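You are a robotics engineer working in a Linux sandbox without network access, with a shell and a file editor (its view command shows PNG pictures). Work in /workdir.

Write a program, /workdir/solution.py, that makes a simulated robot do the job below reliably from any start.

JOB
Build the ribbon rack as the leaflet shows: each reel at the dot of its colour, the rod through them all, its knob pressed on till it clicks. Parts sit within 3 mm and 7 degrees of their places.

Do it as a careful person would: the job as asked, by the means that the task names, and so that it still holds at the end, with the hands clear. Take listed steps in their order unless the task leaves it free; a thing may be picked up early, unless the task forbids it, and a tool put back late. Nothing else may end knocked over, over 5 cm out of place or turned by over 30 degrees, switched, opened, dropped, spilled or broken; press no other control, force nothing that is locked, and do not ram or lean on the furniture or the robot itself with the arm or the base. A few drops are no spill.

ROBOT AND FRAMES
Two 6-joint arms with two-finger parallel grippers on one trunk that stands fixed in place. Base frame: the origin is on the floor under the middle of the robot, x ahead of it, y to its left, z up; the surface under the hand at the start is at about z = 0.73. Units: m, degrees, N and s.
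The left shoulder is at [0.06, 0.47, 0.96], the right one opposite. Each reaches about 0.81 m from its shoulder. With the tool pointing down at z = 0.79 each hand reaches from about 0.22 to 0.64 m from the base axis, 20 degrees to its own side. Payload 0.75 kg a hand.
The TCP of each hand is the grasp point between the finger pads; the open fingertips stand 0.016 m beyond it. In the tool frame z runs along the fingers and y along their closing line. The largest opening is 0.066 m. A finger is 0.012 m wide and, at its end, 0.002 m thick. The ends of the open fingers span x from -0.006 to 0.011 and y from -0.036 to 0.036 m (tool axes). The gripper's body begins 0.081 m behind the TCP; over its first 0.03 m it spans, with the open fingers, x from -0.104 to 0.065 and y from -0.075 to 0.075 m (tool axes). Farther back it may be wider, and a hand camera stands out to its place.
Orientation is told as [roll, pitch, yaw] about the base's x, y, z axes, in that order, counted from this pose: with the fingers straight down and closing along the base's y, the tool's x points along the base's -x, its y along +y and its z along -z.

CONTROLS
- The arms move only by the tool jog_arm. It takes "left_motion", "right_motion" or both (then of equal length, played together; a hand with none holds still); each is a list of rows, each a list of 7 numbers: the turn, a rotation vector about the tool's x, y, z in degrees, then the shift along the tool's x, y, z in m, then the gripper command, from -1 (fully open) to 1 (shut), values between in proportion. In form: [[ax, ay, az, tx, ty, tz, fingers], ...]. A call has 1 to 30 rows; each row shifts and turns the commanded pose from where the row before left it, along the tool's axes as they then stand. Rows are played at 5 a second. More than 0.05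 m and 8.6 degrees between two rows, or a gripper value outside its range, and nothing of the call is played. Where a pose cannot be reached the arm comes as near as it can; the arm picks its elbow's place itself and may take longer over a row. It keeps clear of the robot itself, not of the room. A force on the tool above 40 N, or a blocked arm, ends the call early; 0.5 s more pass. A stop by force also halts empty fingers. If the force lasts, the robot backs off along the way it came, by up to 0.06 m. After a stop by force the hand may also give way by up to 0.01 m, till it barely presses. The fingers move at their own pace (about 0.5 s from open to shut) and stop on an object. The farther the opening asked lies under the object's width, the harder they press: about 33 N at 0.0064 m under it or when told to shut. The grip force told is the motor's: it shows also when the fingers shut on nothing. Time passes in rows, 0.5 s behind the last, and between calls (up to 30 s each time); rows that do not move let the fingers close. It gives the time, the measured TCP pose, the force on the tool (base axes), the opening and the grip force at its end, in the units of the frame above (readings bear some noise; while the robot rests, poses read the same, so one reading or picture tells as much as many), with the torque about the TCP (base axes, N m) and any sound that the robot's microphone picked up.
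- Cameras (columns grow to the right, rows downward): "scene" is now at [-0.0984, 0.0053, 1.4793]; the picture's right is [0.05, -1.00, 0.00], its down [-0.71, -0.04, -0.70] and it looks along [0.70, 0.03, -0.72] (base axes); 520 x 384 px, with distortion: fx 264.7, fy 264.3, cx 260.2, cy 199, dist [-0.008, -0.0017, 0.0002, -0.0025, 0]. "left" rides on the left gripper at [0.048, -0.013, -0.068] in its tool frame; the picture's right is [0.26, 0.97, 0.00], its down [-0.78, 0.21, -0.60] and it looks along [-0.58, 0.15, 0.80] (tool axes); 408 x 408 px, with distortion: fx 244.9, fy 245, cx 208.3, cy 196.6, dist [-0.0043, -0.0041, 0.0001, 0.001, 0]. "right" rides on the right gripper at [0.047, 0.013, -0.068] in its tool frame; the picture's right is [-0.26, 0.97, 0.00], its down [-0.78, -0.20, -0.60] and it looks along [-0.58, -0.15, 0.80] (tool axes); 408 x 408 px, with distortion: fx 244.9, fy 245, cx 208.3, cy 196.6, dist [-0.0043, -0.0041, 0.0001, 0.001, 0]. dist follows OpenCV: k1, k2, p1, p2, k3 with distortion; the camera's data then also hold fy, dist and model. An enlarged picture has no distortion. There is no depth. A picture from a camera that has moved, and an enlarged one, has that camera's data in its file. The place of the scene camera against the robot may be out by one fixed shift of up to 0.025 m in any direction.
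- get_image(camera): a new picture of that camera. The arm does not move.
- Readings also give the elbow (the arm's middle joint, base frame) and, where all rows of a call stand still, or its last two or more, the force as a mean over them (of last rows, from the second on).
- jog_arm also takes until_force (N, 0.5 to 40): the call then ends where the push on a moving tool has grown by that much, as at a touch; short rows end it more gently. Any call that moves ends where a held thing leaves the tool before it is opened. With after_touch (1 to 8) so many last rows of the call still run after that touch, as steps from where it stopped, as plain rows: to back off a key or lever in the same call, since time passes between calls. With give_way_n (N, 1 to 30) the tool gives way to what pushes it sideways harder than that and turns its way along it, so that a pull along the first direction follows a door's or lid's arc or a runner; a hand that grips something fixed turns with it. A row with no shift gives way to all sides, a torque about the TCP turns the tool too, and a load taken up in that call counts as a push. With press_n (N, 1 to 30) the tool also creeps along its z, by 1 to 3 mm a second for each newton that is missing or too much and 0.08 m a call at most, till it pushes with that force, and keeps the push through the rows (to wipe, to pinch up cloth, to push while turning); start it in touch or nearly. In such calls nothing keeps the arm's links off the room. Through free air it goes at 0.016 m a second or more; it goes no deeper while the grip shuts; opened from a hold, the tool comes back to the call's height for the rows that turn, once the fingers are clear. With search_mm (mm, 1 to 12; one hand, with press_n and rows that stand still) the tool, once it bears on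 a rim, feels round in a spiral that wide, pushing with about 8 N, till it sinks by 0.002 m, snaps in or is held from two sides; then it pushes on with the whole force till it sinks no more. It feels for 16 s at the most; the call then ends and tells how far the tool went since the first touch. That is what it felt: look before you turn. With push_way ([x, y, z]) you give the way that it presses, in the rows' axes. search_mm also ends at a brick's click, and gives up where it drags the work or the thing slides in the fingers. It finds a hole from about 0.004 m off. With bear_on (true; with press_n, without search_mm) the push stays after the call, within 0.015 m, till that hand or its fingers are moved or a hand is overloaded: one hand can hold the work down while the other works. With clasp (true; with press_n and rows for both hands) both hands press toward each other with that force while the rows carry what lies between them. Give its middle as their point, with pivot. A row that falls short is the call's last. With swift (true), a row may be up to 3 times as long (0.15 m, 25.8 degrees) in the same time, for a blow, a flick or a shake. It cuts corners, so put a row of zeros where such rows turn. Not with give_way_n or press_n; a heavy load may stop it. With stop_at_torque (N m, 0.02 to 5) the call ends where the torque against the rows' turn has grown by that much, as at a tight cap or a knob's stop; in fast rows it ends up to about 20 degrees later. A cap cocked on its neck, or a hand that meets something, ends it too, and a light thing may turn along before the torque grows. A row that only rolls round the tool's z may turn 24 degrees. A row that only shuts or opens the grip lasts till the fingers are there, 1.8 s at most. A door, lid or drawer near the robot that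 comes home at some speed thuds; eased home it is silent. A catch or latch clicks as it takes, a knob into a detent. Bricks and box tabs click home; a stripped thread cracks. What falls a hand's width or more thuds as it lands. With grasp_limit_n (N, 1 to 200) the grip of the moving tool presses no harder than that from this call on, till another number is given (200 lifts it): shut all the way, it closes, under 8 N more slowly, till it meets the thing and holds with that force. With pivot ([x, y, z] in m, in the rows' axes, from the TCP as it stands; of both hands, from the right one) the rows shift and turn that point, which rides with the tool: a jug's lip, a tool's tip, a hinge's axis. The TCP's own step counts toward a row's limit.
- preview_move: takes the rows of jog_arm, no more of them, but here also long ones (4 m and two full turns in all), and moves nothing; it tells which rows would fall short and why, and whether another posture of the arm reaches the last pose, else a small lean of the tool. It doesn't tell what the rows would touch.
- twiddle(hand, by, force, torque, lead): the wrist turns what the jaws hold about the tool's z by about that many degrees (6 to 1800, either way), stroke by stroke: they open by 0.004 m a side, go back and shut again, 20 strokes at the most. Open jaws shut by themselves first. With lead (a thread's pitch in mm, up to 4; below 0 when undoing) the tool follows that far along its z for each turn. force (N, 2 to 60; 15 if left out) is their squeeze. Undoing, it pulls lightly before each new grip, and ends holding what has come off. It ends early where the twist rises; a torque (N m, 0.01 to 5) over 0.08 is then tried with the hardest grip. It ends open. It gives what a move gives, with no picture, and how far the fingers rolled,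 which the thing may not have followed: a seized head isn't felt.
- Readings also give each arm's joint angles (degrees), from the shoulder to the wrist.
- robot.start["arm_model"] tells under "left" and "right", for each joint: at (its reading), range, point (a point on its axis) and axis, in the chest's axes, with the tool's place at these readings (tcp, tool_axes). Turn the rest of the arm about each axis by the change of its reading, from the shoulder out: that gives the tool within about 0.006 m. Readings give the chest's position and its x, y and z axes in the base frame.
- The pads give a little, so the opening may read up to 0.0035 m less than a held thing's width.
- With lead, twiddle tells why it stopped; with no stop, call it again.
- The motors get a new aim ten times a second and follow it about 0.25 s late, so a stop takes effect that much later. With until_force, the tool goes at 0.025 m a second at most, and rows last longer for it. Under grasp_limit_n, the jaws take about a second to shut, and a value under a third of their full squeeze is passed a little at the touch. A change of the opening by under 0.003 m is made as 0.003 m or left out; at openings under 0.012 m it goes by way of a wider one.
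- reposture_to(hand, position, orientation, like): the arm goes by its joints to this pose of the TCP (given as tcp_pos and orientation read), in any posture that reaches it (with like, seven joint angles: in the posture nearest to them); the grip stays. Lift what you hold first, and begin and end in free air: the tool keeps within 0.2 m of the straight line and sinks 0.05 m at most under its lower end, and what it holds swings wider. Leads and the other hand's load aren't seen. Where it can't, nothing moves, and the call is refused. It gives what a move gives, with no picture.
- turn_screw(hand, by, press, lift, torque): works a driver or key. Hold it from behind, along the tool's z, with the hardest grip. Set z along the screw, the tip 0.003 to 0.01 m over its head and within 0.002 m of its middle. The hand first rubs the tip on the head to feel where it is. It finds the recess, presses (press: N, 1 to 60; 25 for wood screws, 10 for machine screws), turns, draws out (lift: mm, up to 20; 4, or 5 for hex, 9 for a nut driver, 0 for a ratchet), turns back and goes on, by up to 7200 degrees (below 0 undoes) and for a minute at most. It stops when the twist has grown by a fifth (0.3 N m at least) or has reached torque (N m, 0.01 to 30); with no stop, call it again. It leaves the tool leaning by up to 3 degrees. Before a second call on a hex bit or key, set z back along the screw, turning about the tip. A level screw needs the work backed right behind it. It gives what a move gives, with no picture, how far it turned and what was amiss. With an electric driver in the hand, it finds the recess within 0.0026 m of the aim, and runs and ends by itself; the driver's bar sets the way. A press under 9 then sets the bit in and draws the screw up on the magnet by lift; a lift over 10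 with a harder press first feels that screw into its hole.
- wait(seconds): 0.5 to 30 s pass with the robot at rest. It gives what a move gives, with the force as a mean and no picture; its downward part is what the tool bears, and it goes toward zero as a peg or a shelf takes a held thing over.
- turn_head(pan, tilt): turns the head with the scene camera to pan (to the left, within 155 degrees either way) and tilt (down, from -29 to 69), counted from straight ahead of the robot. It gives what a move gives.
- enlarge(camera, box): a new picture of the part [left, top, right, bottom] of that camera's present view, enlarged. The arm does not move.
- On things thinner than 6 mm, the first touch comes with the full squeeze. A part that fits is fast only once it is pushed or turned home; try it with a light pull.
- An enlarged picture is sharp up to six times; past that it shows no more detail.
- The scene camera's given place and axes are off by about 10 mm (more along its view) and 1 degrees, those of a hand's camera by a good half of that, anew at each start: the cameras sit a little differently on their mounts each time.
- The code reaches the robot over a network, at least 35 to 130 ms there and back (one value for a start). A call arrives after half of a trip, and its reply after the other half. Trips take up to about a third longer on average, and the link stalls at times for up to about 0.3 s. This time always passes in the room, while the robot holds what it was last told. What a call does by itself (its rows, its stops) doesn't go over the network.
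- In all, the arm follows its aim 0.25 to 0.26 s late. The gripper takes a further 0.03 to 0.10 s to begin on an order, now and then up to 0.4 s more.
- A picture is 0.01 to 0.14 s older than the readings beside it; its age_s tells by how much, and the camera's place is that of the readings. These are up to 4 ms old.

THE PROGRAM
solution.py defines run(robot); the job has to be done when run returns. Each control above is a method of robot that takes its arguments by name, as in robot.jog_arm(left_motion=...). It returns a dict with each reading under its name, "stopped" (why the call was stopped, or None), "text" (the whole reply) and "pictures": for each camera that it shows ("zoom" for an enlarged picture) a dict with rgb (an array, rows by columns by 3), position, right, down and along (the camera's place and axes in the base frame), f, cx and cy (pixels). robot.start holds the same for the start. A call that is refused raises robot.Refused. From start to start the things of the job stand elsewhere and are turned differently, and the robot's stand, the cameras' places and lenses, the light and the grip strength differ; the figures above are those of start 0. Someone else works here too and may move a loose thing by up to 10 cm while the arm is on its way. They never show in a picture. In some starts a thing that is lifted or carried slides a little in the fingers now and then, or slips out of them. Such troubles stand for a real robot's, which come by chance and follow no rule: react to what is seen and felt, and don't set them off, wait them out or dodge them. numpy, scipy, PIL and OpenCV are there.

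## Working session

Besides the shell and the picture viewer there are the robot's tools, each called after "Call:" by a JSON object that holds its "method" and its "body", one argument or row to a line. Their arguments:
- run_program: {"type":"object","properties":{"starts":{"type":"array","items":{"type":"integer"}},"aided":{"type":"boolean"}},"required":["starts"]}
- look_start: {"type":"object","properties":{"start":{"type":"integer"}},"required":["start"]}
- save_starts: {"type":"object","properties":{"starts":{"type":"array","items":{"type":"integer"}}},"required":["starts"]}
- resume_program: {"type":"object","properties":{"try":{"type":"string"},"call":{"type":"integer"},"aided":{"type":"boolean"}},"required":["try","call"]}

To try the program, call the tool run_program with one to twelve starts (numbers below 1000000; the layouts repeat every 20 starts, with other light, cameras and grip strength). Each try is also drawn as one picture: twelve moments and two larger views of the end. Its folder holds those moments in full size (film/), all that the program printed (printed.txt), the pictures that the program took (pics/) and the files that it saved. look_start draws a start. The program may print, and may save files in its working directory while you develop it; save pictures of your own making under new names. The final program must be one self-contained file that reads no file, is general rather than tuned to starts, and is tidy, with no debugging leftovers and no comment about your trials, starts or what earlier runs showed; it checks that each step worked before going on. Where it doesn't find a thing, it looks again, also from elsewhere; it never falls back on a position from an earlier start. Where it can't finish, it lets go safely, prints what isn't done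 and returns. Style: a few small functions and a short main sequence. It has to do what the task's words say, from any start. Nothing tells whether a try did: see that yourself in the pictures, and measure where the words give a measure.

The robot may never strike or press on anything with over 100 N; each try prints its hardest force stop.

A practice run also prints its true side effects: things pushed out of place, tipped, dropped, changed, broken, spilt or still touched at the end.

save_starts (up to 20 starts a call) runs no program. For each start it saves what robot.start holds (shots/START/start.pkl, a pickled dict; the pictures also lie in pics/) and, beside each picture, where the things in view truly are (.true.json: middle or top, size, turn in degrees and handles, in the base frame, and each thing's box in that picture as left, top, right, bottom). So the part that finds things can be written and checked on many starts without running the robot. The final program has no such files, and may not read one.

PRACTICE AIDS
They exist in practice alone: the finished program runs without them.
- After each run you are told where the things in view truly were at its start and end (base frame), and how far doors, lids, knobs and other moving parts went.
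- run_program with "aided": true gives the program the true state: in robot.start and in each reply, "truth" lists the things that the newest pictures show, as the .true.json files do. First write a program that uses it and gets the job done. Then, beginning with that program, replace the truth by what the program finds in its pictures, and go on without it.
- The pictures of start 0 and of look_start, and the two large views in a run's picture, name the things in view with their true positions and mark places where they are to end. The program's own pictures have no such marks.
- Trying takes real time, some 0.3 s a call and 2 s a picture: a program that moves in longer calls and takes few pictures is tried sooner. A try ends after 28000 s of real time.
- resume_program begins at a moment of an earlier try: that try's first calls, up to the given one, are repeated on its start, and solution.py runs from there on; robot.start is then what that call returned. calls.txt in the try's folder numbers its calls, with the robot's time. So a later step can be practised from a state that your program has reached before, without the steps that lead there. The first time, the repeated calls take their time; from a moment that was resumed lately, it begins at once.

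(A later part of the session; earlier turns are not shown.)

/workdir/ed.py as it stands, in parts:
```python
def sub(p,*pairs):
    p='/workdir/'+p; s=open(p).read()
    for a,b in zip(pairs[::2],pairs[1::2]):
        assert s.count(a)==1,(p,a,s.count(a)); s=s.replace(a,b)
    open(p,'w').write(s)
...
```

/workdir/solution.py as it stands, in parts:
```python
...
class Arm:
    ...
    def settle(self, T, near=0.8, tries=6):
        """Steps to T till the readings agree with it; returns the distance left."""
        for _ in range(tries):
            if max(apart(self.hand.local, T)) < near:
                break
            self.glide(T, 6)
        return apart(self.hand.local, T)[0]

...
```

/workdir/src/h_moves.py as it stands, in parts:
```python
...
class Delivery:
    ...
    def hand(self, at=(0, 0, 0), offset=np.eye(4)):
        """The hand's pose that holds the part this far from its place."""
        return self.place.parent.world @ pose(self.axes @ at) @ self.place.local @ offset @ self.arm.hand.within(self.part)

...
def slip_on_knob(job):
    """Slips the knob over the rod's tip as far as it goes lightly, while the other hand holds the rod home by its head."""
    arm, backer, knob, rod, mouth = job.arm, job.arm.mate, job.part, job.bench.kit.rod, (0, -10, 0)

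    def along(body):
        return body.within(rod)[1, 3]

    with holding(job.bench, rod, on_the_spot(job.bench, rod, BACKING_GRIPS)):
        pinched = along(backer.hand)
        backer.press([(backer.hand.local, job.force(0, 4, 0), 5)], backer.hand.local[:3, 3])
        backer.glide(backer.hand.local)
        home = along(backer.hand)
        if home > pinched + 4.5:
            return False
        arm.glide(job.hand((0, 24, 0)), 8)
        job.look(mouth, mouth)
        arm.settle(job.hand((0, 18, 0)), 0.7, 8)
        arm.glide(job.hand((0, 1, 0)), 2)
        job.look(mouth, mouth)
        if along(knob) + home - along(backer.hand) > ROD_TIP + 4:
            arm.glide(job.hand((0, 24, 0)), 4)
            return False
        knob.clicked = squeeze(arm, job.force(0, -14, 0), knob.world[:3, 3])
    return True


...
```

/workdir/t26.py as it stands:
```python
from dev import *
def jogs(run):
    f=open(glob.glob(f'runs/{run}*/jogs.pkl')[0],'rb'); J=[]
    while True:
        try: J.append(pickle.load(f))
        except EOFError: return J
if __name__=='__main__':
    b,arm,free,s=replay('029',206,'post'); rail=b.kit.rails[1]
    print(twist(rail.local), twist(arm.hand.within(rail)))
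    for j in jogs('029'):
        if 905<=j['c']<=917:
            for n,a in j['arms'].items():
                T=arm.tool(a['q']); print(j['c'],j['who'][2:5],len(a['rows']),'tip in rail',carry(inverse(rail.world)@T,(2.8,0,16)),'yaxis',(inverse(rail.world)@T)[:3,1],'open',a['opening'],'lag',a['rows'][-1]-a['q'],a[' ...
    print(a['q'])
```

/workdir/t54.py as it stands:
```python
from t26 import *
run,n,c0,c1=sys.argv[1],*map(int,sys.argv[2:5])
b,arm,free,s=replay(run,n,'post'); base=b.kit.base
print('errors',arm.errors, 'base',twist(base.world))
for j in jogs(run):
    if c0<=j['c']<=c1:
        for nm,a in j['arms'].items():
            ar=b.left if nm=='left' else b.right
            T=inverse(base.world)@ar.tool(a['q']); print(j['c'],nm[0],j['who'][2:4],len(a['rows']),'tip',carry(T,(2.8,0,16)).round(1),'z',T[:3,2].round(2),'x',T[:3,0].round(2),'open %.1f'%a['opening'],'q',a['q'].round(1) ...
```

Call:
{"method": "resume_program", "body": {
  "try": "046_start58",
  "call": 765
}}

```text
start 58: the program ran to its end; ended at 1124 s after 118 calls; force stops 0; side effects: none; picture: runs/048_start58/film.png
truly, at the start (base frame, m): ribbon rack base middle [0.482, -0.003, 0.759], turned -90.0 degrees; rack end middle [0.357, -0.253, 0.766], turned -90.0 degrees; rack end middle [0.357, -0.343, 0.766], turned -90.0 degrees; rack divider middle [0.522, -0.203, 0.766], turned -90.0 degrees; rack divider middle [0.522, -0.251, 0.766], turned -90.0 degrees; rack divider middle [0.522, -0.299, 0.766], turned -90.0 degrees; rack divider middle [0.522, -0.347, 0.766], turned -90.0 degrees; rack divider middle [0.522, -0.395, 0.766], turned -90.0 degrees; ribbon reel middle [0.387, 0.302, 0.767], turned 0.0 degrees; ribbon reel middle [0.511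, 0.227, 0.767], turned 0.0 degrees; ribbon reel middle [0.387, 0.377, 0.767], turned 0.0 degrees; ribbon reel middle [0.512, 0.377, 0.767], turned 0.0 degrees; ribbon reel middle [0.386, 0.227, 0.767], turned 0.0 degrees; ribbon reel middle [0.512, 0.302, 0.767], turned 0.0 degrees; reel rod middle [0.376, -0.004, 0.755], turned 180.0 degrees; guide rail middle [0.329, -0.003, 0.75], turned -90.0 degrees
truly, at the end (base frame, m): ribbon rack base middle [0.482, -0.003, 0.759], turned -90.0 degrees; rack end middle [0.481, 0.099, 0.786], turned 90.0 degrees; rack end middle [0.482, -0.105, 0.786], turned 90.0 degrees; rack divider middle [0.481, 0.065, 0.786], turned -90.0 degrees; rack divider middle [0.481, 0.031, 0.786], turned -90.0 degrees; rack divider middle [0.481, -0.003, 0.786], turned -90.0 degrees; rack divider middle [0.481, -0.037, 0.786], turned -90.0 degrees; rack divider middle [0.482, -0.072, 0.786], turned -90.0 degrees; ribbon reel middle [0.483, 0.081, 0.799], turned 180.0 degrees; ribbon reel middle [0.482, 0.047, 0.799], turned 0.0 degrees; ribbon reel middle [0.482, 0.014, 0.799], turned 0.0 degrees; ribbon reel middle [0.481, -0.021, 0.799], turned 0.0 degrees; ribbon reel middle [0.481, -0.057, 0.799], turned 0.0 degrees; ribbon reel middle [0.483, -0.088, 0.799], turned 0.0 degrees; reel rod middle [0.482, -0.005, 0.798], turned -179.0 degrees; guide rail middle [0.329, -0.003, 0.75], turned -90.0 degrees
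```

```bash
cd /workdir && cut -c1-200 runs/048_start58/log.txt | head -50; python3 t54.py 048_start58 2 19 60 2>&1 | cut -c1-240 | sed 's/ z \[.*open/ open/' | grep "slip_on\|'g'" 
```

```text
  s001 c10 attempt l 0.88 | hand 0.1/0.3 | grasp 0.2/0.2 (0.66 64) | base 0.0/0.0 (0.98 335) miss [-1.4 39.5 20.5 -0.0  0.1 -0.1]
  s002 c12 grasp r 0.76 | hand 0.6/0.1 | rod 0.3/0.3 (0.00 0) | base 0.4/0.0 (0.99 84)
  s003 c14 grasp r 0.80 | hand 0.1/0.1 | rod 0.2/0.1 (0.00 0) | base 0.5/0.0 (0.98 100)
grasp c22 33s rod open 20.3 grip err [ 0.3 -0.2  0.7  0.2  0.1 -0.0]
  s004 c28 slip_on_knob l 0.84 | hand 0.4/0.1 | grasp 0.1/0.4 (0.79 62) | base 0.3/0.0 (0.98 375) miss [-1.0 20.5  1.0 -0.5 -0.2 -0.4]
  s005 c33 slip_on_knob l 0.87 | hand 0.4/0.0 | grasp 0.3/0.2 (0.94 63) | base 0.0/0.0 (0.97 414) miss [ 0.2  4.4 -0.3  0.5  0.2 -0.0]
   both c34 [-1.3, 13.9, 1.2] [0.8, -12.7, -0.1] None None
   both c35 [-0.7, 0.3, 0.5] [1.5, 1.1, -0.6] None None
  s006 c41 put l 0.83 | hand 0.6/0.2 | knob 0.9/0.2 (1.00 45) | base 0.2/0.0 (1.00 144)
put c41 109s [('knob', array([-1.2, -0.1,  0.0, -0.1,  0.2,  0.0]))] base [54.9 -0.2  0.0]
  s007 c45 press_home r 0.84 | hand 0.3/0.1 | base 0.2/0.0 (0.98 387) | knob 0.7/0.0 (0.79 19)
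  s008 c55 press_home l 0.85 | hand 0.4/0.1 | base 0.1/0.0 (0.96 389) | knob 3.1/0.2 (0.95 55)
   both c63 [-0.8, 20.7, 0.3] [-2.5, -22.5, 1.8] None None
   both c64 [-2.5, 2.7, 1.7] [-1.0, -2.8, 0.8] None None
  s009 c70 press_home r 0.85 | hand 0.1/0.2 | base 0.1/0.0 (0.98 390) | knob 0.7/0.0 (0.88 24)
  s010 c77 press_home l 0.85 | hand 0.1/0.2 | base 0.1/0.0 (0.99 388) | knob 0.3/0.3 (0.95 60)
   TEXT 83 stopped in row 5 (left hand): the arm was blocked (hand on something outside); the commanded pose is now the measured one
   both c83 [0.8, 1.4, -0.1] [-0.2, -2.2, -0.1] None stopped in row 5 (left hand): the arm was blocked (hand on something outside); the commanded pose is now the measured one
   both c84 [-0.9, 0.6, 0.2] [-0.6, -0.7, 1.1] None None
  s011 c90 press_home r 0.84 | hand 0.3/0.1 | base 0.1/0.0 (0.98 379) | knob 0.1/0.1 (0.74 23)
  s012 c96 press_home l 0.85 | hand 0.1/0.1 | base 0.1/0.0 (0.98 384) | knob 0.2/0.1 (0.95 60)
   TEXT 101 heard: snap | stopped in row 5 (left hand): the arm was blocked (hand on something outside); the commanded pose is now the measured one
   both c101 [-1.1, 1.7, 0.4] [0.8, -1.1, -0.2] snap stopped in row 5 (left hand): the arm was blocked (hand on something outside); the commanded pose is now the measured one
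   both c102 [-2.6, 0.5, 0.7] [-1.3, -0.8, 0.5] None None
press_home c106 223s ok base [ -1.6 117.8  58.7  -0.3   0.2   0.5]
  s013 c113 inspect r 0.90 | hand 1.8/0.2 | base 0.1/0.0 (0.95 183)
  s014 c116 inspect l 0.86 | hand 1.0/0.2 | base 0.1/0.0 (0.96 766) | knob 1.1/0.1 (0.95 62)
inspect c116 235s ok
work c116 235s ok
END c118 239s
22 r ['grasp', 'g'] 2 tip [   0.9 -112.6   56. ] open 20.3 q [  21.4   44.7   93.8   85.3   53.5 -128. ] lag [-0.2 -0.7  0.2  0.1  0.3  0.4] [1.9, 0.3, -0.4]
23 r ['slip_on_knob', 'attempt'] 5 tip [  -0.5 -108.9   57. ] open 20.3 q [  21.8   44.7   93.8   85.9   53.4 -128.1] lag [ 0.5 -0.7  0.1 -0.2  0.3  0.3] [2.0, -0.3, -0.4]
24 r ['glide', 'slip_on_knob'] 2 tip [  -0.6 -108.8   57.1] open 20.3 q [  21.8   44.7   93.9   86.1   53.3 -128.2] lag [ 0.2 -0.6 -0.  -0.2  0.2  0.3] [2.0, 0.0, 0.1]
25 l ['glide', 'slip_on_knob'] 5 tip [ -1.6 136.8  58.7] open 20.8 q [  26.8   39.6   89.2   50.2   47.  -101.1] lag [-0.1  0.8 -0.3 -0.  -0.  -0. ] [-2.0, 0.9, 0.3]
30 l ['glide', 'slip_on_knob'] 10 tip [ -0.1 120.2  57.2] open 20.8 q [ 28.7  41.1  86.1  48.3  46.7 -96.9] lag [ 0.6  0.7 -0.4  0.4 -0.4 -0.1] [-2.8, 2.3, 0.7]
46 r ['press_home', 'g'] 2 tip [  -1.2 -150.7   72.4] open 0.0 q [  18.    39.    97.4   76.7   53.4 -123.2] lag [-0.3 -0.6  0.3  0.  -0.1  0.3] [1.7, 0.2, -1.0]
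56 l ['press_home', 'g'] 2 tip [ -2.7 155.5  72. ] open 0.0 q [  20.1   40.1   95.6   71.4   54.8 -122.4] lag [-0.1  0.4  0.2 -0.2 -0.3 -0.1] [-1.0, 0.0, 1.1]
```

Call:
{"method": "resume_program", "body": {
  "try": "046_start58",
  "call": 835
}}

```text
start 58: the program ran to its end; ended at 1409 s after 216 calls; force stops 0; side effects: none; picture: runs/049_start58/film.png
truly, at the start (base frame, m): ribbon rack base middle [0.482, -0.003, 0.759], turned -90.0 degrees; rack end middle [0.357, -0.253, 0.766], turned -90.0 degrees; rack end middle [0.357, -0.343, 0.766], turned -90.0 degrees; rack divider middle [0.522, -0.203, 0.766], turned -90.0 degrees; rack divider middle [0.522, -0.251, 0.766], turned -90.0 degrees; rack divider middle [0.522, -0.299, 0.766], turned -90.0 degrees; rack divider middle [0.522, -0.347, 0.766], turned -90.0 degrees; rack divider middle [0.522, -0.395, 0.766], turned -90.0 degrees; ribbon reel middle [0.387, 0.302, 0.767], turned 0.0 degrees; ribbon reel middle [0.511, 0.227, 0.767], turned 0.0 degrees; ribbon reel middle [0.387, 0.377, 0.767], turned 0.0 degrees; ribbon reel middle [0.512, 0.377, 0.767], turned 0.0 degrees; ribbon reel middle [0.386, 0.227, 0.767], turned 0.0 degrees; ribbon reel middle [0.512, 0.302, 0.767], turned 0.0 degrees; reel rod middle [0.376, -0.004, 0.755], turned 180.0 degrees; guide rail middle [0.329, -0.003, 0.75], turned -90.0 degrees
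truly, at the end (base frame, m): ribbon rack base middle [0.482, -0.004, 0.759], turned -90.0 degrees; rack end middle [0.482, 0.098, 0.786], turned 90.0 degrees; rack end middle [0.483, -0.106, 0.786], turned 90.0 degrees; rack divider middle [0.482, 0.064, 0.786], turned -90.0 degrees; rack divider middle [0.482, 0.031, 0.786], turned -90.0 degrees; rack divider middle [0.482, -0.004, 0.786], turned -89.0 degrees; rack divider middle [0.482, -0.038, 0.786], turned -90.0 degrees; rack divider middle [0.483, -0.072, 0.786], turned -89.0 degrees; ribbon reel middle [0.483, 0.081, 0.799], turned -180.0 degrees; ribbon reel middle [0.483, 0.046, 0.799], turned 0.0 degrees; ribbon reel middle [0.483, 0.014, 0.799], turned 0.0 degrees; ribbon reel middle [0.483, -0.021, 0.799], turned 0.0 degrees; ribbon reel middle [0.482, -0.056, 0.799], turned 0.0 degrees; ribbon reel middle [0.484, -0.087, 0.799], turned 0.0 degrees; reel rod middle [0.482, -0.005, 0.798], turned -179.0 degrees; guide rail middle [0.329, -0.003, 0.75], turned -90.0 degrees
```

```bash
cd /workdir && cut -c1-180 runs/049_start58/log.txt | grep -v "^  s.*grasp [lr]" | head -60; python3 t54.py 049_start58 2 0 220 2>&1 | cut -c1-240 | sed 's/ z \[.*open/ open/' | grep "slip_on\|'grasp', 'g'" 
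```

```text
plan c4 156s knob cost 14.2 left tilt 14 across 22 at [ 0.0 -6.1 11.8] -> mat [ 25.0 345.0  11.0   0.0   0.0   0.0]
grasp c15 180s knob open 21.0 grip err [-0.0 -0.1 -0.4  0.1  0.1 -0.1]
  s004 c16 take l 0.74 | hand 0.2/0.1 | knob 1.0/0.2 (0.78 41) | base 0.4/0.0 (1.00 86)
  s005 c23 attempt l 0.97 | hand 1.0/0.2 | grasp 0.2/0.2 (0.98 49) | base 0.1/0.2 (1.00 36) miss [-0.3 -0.1 47.2 -0.6 -0.1  1.0]
  s006 c26 lower_on_mat l 0.94 | hand 0.4/0.2 | grasp 0.1/0.1 (0.94 63) | base 0.1/0.1 (0.00 0) miss [-1.3 -1.4 14.1  0.1  0.6 -0.3]
  s007 c30 lower_on_mat l 0.90 | hand 0.5/0.1 | grasp 0.1/0.3 (0.84 83) | base 0.2/0.1 (0.00 0) miss [ 2.2 -1.2  0.2 -0.5 -0.4 -0.0]
  s008 c34 put l 0.89 | hand 0.5/0.1 | knob 1.1/0.4 (0.92 92) | base 0.0/0.0 (1.00 46)
put c34 213s [('knob', array([ 3.3, -1.1,  0.1, -0.0, -0.4,  0.0]))] base [54.9 -0.3 -0.0]
plan c34 213s knob cost 2.6 left tilt 45 across 22 at [-0.0  8.2 11.2] -> base [  0.0 116.0  59.0   0.0   0.0   0.0]
grasp c48 228s knob open 20.8 grip err [ 0.5 -0.1 -0.5  0.1  0.0 -0.0]
  s012 c49 take l 0.80 | hand 0.2/0.1 | knob 0.4/0.0 (0.81 48) | base 0.3/0.0 (1.00 21)
  s013 c55 attempt l 0.83 | hand 1.1/0.3 | grasp 0.5/0.2 (0.74 80) | base 0.5/0.0 (0.98 364) miss [-1.1 43.1 16.5  0.6  0.4  0.4]
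grasp c64 257s rod open 20.6 grip err [-0.5 -0.3  0.2 -0.1 -0.2 -0.2]
  s016 c70 slip_on_knob l 0.81 | hand 0.5/0.1 | grasp 0.0/0.1 (0.81 63) | base 0.3/0.1 (0.96 368) miss [-0.2 24.1 -2.6  0.7  0.2 -0.0]
  s017 c82 slip_on_knob l 0.85 | hand 0.4/0.2 | grasp 0.2/0.2 (0.82 62) | base 0.1/0.0 (0.98 383) miss [ 7.7 12.7 -1.3  0.2 -0.3  0.9]
  s018 c90 attempt l 0.86 | hand 0.3/0.1 | grasp 0.2/0.3 (0.62 61) | base 0.0/0.0 (0.96 365) miss [-0.3 40.0 18.7 -0.1 -0.0 -0.4]
grasp c98 358s rod open 20.6 grip err [-1.3 -0.0  0.5 -0.2 -0.1  0.1]
  s021 c107 attempt l 0.86 | hand 0.8/0.0 | grasp 0.2/0.2 (0.75 61) | base 0.1/0.1 (0.96 368) miss [ 0.1 40.7 19.1 -0.1 -0.4  0.1]
grasp c115 393s rod open 20.4 grip err [-0.2 -1.0  0.7 -0.0 -0.2  0.3]
  s024 c121 slip_on_knob l 0.83 | hand 0.4/0.0 | grasp 0.3/0.4 (0.86 63) | base 0.2/0.1 (0.97 386) miss [ 1.5 23.6  1.2 -0.4 -0.1 -0.2]
  s025 c133 slip_on_knob l 0.83 | hand 0.1/0.1 | grasp 0.3/0.0 (0.85 67) | base 0.1/0.0 (0.97 405) miss [ 1.4  4.6 -0.1  0.3  0.0  0.1]
   both c134 [-2.8, 19.0, 3.4] [-3.4, -17.3, 0.4] None None
   both c135 [-2.2, 4.1, 2.8] [-1.6, -4.0, 0.2] None None
  s026 c141 put l 0.82 | hand 0.4/0.1 | knob 0.7/0.2 (1.00 42) | base 0.1/0.0 (0.99 146)
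put c141 501s [('knob', array([ 0.7,  2.2, -0.0, -0.1,  0.3,  0.2]))] base [55.4 -0.2  0.3]
  s027 c144 press_home r 0.87 | hand 0.2/0.1 | base 0.1/0.0 (0.98 346) | knob 0.5/0.1 (0.92 26)
  s028 c154 press_home l 0.87 | hand 0.2/0.1 | base 0.1/0.0 (0.99 377) | knob 0.1/0.2 (0.95 62)
   both c160 [2.7, 21.1, 1.2] [-0.3, -19.8, 1.5] None None
   both c161 [1.4, 2.3, -0.3] [-0.6, -2.1, 0.2] None None
  s029 c167 press_home r 0.84 | hand 0.3/0.1 | base 0.0/0.0 (0.99 374) | knob 1.5/0.0 (0.78 27)
  s030 c177 press_home l 0.86 | hand 0.4/0.1 | base 0.1/0.0 (0.99 375) | knob 1.4/0.1 (0.95 61)
   TEXT 181 stopped in row 5 (left hand): the arm was blocked (hand on something outside); the commanded pose is now the measured one
   both c181 [-0.5, 1.9, 0.8] [0.1, -2.1, 0.7] None stopped in row 5 (left hand): the arm was blocked (hand on something outside); the commanded pose is now the measured one
   both c182 [-1.3, 1.5, 1.5] [-2.8, -1.2, 1.4] None None
  s031 c188 press_home r 0.84 | hand 0.6/0.1 | base 0.1/0.0 (0.98 381) | knob 0.5/0.0 (0.73 22)
  s032 c193 press_home l 0.86 | hand 0.2/0.0 | base 0.1/0.1 (0.97 380) | knob 0.3/0.3 (0.95 59)
   TEXT 199 heard: snap | stopped in row 5 (left hand): the arm was blocked (hand on something outside); the commanded pose is now the measured one
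   both c199 [-0.1, 1.4, 0.1] [-0.3, -0.5, 0.3] snap stopped in row 5 (left hand): the arm was blocked (hand on something outside); the commanded pose is now the measured one
   both c200 [-0.2, 0.7, 0.2] [-2.0, -1.2, 1.1] None None
press_home c204 613s ok base [ -1.5 117.2  58.7  -0.5   0.4   0.4]
  s033 c211 inspect r 0.88 | hand 1.7/0.2 | base 0.1/0.0 (0.90 177)
  s034 c214 inspect l 0.85 | hand 1.1/0.2 | base 0.1/0.0 (0.96 772) | knob 1.1/0.1 (1.00 52)
inspect c214 626s ok
work c214 626s ok
END c216 629s
15 l ['grasp', 'g'] 2 tip [  1.2 141.7   9.5] open 21.0 q [ 34.4  45.7  79.2  13.1  47.6 113.7] lag [ 0.3  0.7 -0.5  0.  -0.1 -0.1] [-2.4, 2.1, 1.9]
48 l ['grasp', 'g'] 2 tip [-26.4 344.2   9.1] open 20.8 q [  -1.5   39.3  108.1   56.8   55.6 -137.7] lag [-0.1 -0.1 -0.3  0.3  0.  -0.3] [-0.1, -0.2, 0.1]
64 r ['grasp', 'g'] 2 tip [   1.7 -111.9   57. ] open 20.6 q [  21.2   45.    93.1   84.6   54.2 -127.5] lag [-0.3  0.6 -0.2 -0.1  0.1 -0.1] [-1.1, -1.5, 0.1]
65 r ['slip_on_knob', 'attempt'] 5 tip [   1.3 -109.3   56.9] open 20.6 q [  21.6   45.    93.    84.8   53.8 -127.3] lag [ 0.5  0.6 -0.3 -0.   0.6 -0.3] [-2.1, -1.2, 1.4]
66 r ['glide', 'slip_on_knob'] 2 tip [   1.7 -108.2   56.9] open 20.6 q [  21.6   45.1   92.8   84.9   53.9 -127.4] lag [ 0.2  0.4 -0.  -0.   0.1 -0.1] [-1.1, -1.3, 0.5]
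67 l ['glide', 'slip_on_knob'] 5 tip [  0.  138.8  54.1] open 20.8 q [  25.1   40.8   90.7   58.    47.9 -108.4] lag [ 0.2  0.3 -0.   0.9 -0.  -0.9] [-2.4, 0.7, 0.7]
79 l ['glide', 'slip_on_knob'] 10 tip [  8.4 127.4  55.5] open 20.8 q [  26.1   42.    88.    57.7   47.2 -106.3] lag [ 1.7  0.6 -0.3  0.6 -0.3  0.2] [-2.6, 6.7, 1.8]
83 l ['glide', 'slip_on_knob'] 5 tip [ -0.7 136.5  58.3] open 20.8 q [  25.3   40.3   91.1   58.5   47.7 -108.2] lag [-0.7 -0.4  0.1 -0.1  0.6 -0.7] [3.3, -1.8, -1.8]
98 r ['grasp', 'g'] 2 tip [   2.  -112.1   57.1] open 20.6 q [  21.1   45.    92.9   84.4   54.4 -127.2] lag [ 0.2  0.7 -0.3  0.1 -0.1  0. ] [-1.0, -0.5, 1.6]
99 r ['slip_on_knob', 'attempt'] 5 tip [   0.8 -107.5   56.8] open 20.4 q [  21.8   45.1   92.9   85.1   53.8 -127.2] lag [ 0.7  0.6 -0.4 -0.2  0.6  0.1] [0.7, -2.1, 0.5]
100 r ['glide', 'slip_on_knob'] 2 tip [   0.8 -107.5   56.6] open 20.4 q [  21.7   45.1   92.9   85.    53.9 -127.2] lag [ 0.3  0.6 -0.3 -0.   0.   0.1] [-3.1, -0.6, 0.6]
115 r ['grasp', 'g'] 2 tip [   2.4 -112.6   56.3] open 20.4 q [  21.1   45.1   93.1   84.9   54.3 -127.5] lag [ 0.2  0.5 -0.1  0.1 -0.2 -0.5] [-1.8, -1.4, 0.4]
116 r ['slip_on_knob', 'attempt'] 5 tip [   1.4 -109.9   56.8] open 20.4 q [  21.4   45.1   93.2   85.4   54.1 -127.5] lag [ 1.   0.5 -0.3 -0.1  0.2 -0.1] [0.7, -2.0, 0.0]
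117 r ['glide', 'slip_on_knob'] 2 tip [   1.4 -109.9   56.8] open 20.4 q [  21.4   45.1   93.1   85.3   54.2 -127.5] lag [ 0.3  0.5 -0.2  0.   0.  -0.1] [0.3, -1.8, 0.2]
118 l ['glide', 'slip_on_knob'] 5 tip [  1.9 138.6  58.4] open 20.8 q [  24.8   40.6   90.6   58.7   48.4 -109.2] lag [ 0.3  0.7 -0.2  0.2 -0.1 -0.2] [-2.0, 1.3, 0.9]
130 l ['glide', 'slip_on_knob'] 10 tip [  1.9 119.2  56.9] open 20.8 q [  27.2   41.8   88.1   57.5   47.1 -105.5] lag [ 0.6  0.7 -0.4  0.3 -0.2 -0.1] [-5.3, 4.8, 3.5]
```

```bash
cd /workdir && python3 t54.py 049_start58 16 67 80 2>&1 | cut -c1-240 | sed 's/ z \[.*open/ open/' ;python3 t54.py 049_start58 24 118 131 2>&1 | cut -c1-240 | sed 's/ z \[.*open/ open/'; python3 t54.py 048_start58 4 25 31 2>&1 | cut -c1-240 | sed 's/ z \[.*open/ open/'
```

```text
errors [-0.77  0.01 -0.01  3.47 -0.9  -1.35 16.2   8.67  0.67  0.45] base [497.93   2.83 739.    -0.    -0.     0.11]
67 l ['glide', 'slip_on_knob'] 5 tip [ -0.1 138.3  54.1] open 20.8 q [  25.1   40.8   90.7   58.    47.9 -108.4] lag [ 0.2  0.3 -0.   0.9 -0.  -0.9] [-2.4, 0.7, 0.7]
71 l ['glide', 'settle'] 3 tip [  1.  133.1  55.5] open 20.8 q [  25.5   41.1   90.2   58.6   47.6 -108.5] lag [ 0.4  0.5 -0.3  0.3 -0.  -0.2] [-1.4, 0.9, 1.2]
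72 l ['glide', 'settle'] 2 tip [ -3.4 132.8  53.1] open 20.8 q [  25.7   41.1   90.8   58.7   47.7 -108.7] lag [ 0.2 -0.5 -0.   0.2  0.1  0. ] [2.8, -1.8, -1.6]
73 l ['glide', 'settle'] 2 tip [  1.2 133.   58.3] open 20.8 q [  25.4   41.    89.9   58.4   48.3 -108. ] lag [-0.1 -0.8  0.1  0.6 -0.6 -0.3] [-0.8, -0.4, -1.5]
74 l ['glide', 'settle'] 2 tip [  0.9 132.2  57.1] open 20.8 q [  25.6   40.9   90.3   58.9   47.6 -108.5] lag [ 0.3 -0.7  0.5  0.1 -0.  -0.1] [3.2, -1.3, -1.1]
75 l ['glide', 'settle'] 2 tip [ -1.1 132.   56.3] open 20.8 q [  25.8   40.8   90.6   58.8   47.5 -108.6] lag [ 0.1 -0.5  0.1 -0.   0.3  0. ] [2.9, -0.5, -1.2]
76 l ['glide', 'settle'] 2 tip [  1.6 131.7  59.2] open 20.8 q [  25.6   40.8   90.1   58.9   47.9 -108.6] lag [-0.2  0.4 -0.1  0.  -0.1  0.2] [-2.1, 0.6, 0.4]
77 l ['glide', 'settle'] 2 tip [ -0.2 133.4  53.8] open 20.8 q [  25.6   41.2   90.4   58.6   47.6 -108.5] lag [ 0.2  0.4  0.4  0.1 -0.   0.1] [-1.4, 0.6, 0.3]
78 l ['glide', 'settle'] 2 tip [ -0.8 132.5  55.6] open 20.8 q [  25.7   40.9   90.6   58.9   47.6 -108.7] lag [ 0.2 -0.7  0.2  0.   0.2  0. ] [2.8, -0.5, -0.9]
79 l ['glide', 'slip_on_knob'] 10 tip [  8.2 127.   55.5] open 20.8 q [  26.1   42.    88.    57.7   47.2 -106.3] lag [ 1.7  0.6 -0.3  0.6 -0.3  0.2] [-2.6, 6.7, 1.8]
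errors [-0.77  0.01 -0.01  3.49 -0.91 -1.36 16.16  8.81  0.61  0.45] base [498.2    2.86 739.    -0.    -0.     0.22]
118 l ['glide', 'slip_on_knob'] 5 tip [  1.7 138.3  58.3] open 20.8 q [  24.8   40.6   90.6   58.7   48.4 -109.2] lag [ 0.3  0.7 -0.2  0.2 -0.1 -0.2] [-2.0, 1.3, 0.9]
122 l ['glide', 'settle'] 2 tip [  0.5 132.5  58.1] open 20.8 q [  25.6   40.8   90.1   58.3   47.9 -108.3] lag [ 0.3  0.7 -0.2 -0.1 -0.4  0.4] [-2.1, 2.3, 0.2]
123 l ['glide', 'settle'] 2 tip [  0.8 131.8  56.9] open 20.8 q [  25.7   40.9   90.1   58.4   47.6 -107.7] lag [ 0.2  0.6  0.6  0.1 -0.  -0.2] [0.5, 1.7, 1.3]
124 l ['glide', 'settle'] 2 tip [ -0.2 132.5  56.4] open 20.8 q [  25.7   40.9   90.1   58.1   47.8 -107.6] lag [-0.2 -0.2  0.6  0.1 -0.1 -0.6] [0.3, -0.6, 0.1]
125 l ['glide', 'settle'] 2 tip [  1.  133.1  56.7] open 20.8 q [  25.6   40.9   90.2   58.4   47.6 -107.7] lag [-0.2 -0.8  0.5  0.  -0.1 -0.5] [-0.3, 0.1, -0.3]
126 l ['glide', 'settle'] 2 tip [  0.4 132.1  56.3] open 20.8 q [  25.8   40.9   90.2   58.1   47.5 -107.7] lag [ 0.2 -0.8  0.5  0.1  0.3 -0.5] [2.4, -0.7, -0.6]
127 l ['glide', 'settle'] 2 tip [  1.4 133.1  56.6] open 20.8 q [  25.6   40.9   90.4   58.8   47.5 -108.2] lag [-0.2 -0.8  0.3 -0.4  0.3  0. ] [1.8, -0.1, -1.6]
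128 l ['glide', 'settle'] 2 tip [ -0.5 133.7  55.6] open 20.8 q [  25.6   40.9   90.3   58.    47.7 -107.7] lag [ 0.3 -0.8 -0.1  0.2  0.  -0.2] [1.1, -0.8, -0.7]
129 l ['glide', 'settle'] 2 tip [  2.  132.1  57.6] open 20.8 q [  25.7   40.8   90.    58.2   47.4 -107.8] lag [ 0.2 -0.7 -0.1  0.2  0.1 -0.4] [-0.2, 0.9, -1.0]
130 l ['glide', 'slip_on_knob'] 10 tip [  1.7 118.9  56.8] open 20.8 q [  27.2   41.8   88.1   57.5   47.1 -105.5] lag [ 0.6  0.7 -0.4  0.3 -0.2 -0.1] [-5.3, 4.8, 3.5]
errors [-0.7   0.01  0.02  3.52 -0.94 -1.43 16.78  9.05  0.47  0.53] base [497.78   2.95 739.    -0.    -0.    -0.05]
25 l ['glide', 'slip_on_knob'] 5 tip [ -1.2 136.9  58.6] open 20.8 q [  26.8   39.6   89.2   50.2   47.  -101.1] lag [-0.1  0.8 -0.3 -0.  -0.  -0. ] [-2.0, 0.9, 0.3]
29 l ['glide', 'settle'] 2 tip [  0.6 134.4  57.7] open 20.8 q [ 27.2  39.9  88.6  49.6  46.6 -99.9] lag [ 0.3  0.7 -0.5 -0.3  0.1  0.4] [-1.5, 2.0, 0.7]
30 l ['glide', 'slip_on_knob'] 10 tip [  0.3 120.2  57.1] open 20.8 q [ 28.7  41.1  86.1  48.3  46.7 -96.9] lag [ 0.6  0.7 -0.4  0.4 -0.4 -0.1] [-2.8, 2.3, 0.7]
```

```bash
cd /workdir && python3 - <<'E'
from ed import *
sub('src/h_moves.py',"pinched + 4.5","pinched + 5.5","arm.settle(job.hand((0, 18, 0)), 0.7, 8)","arm.settle(job.hand((0, 18, 0)), 1.0, 12)")
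E
./d.sh; python3 -c "import ast;ast.parse(open('solution.py').read())"
```

```text
(no output)
```

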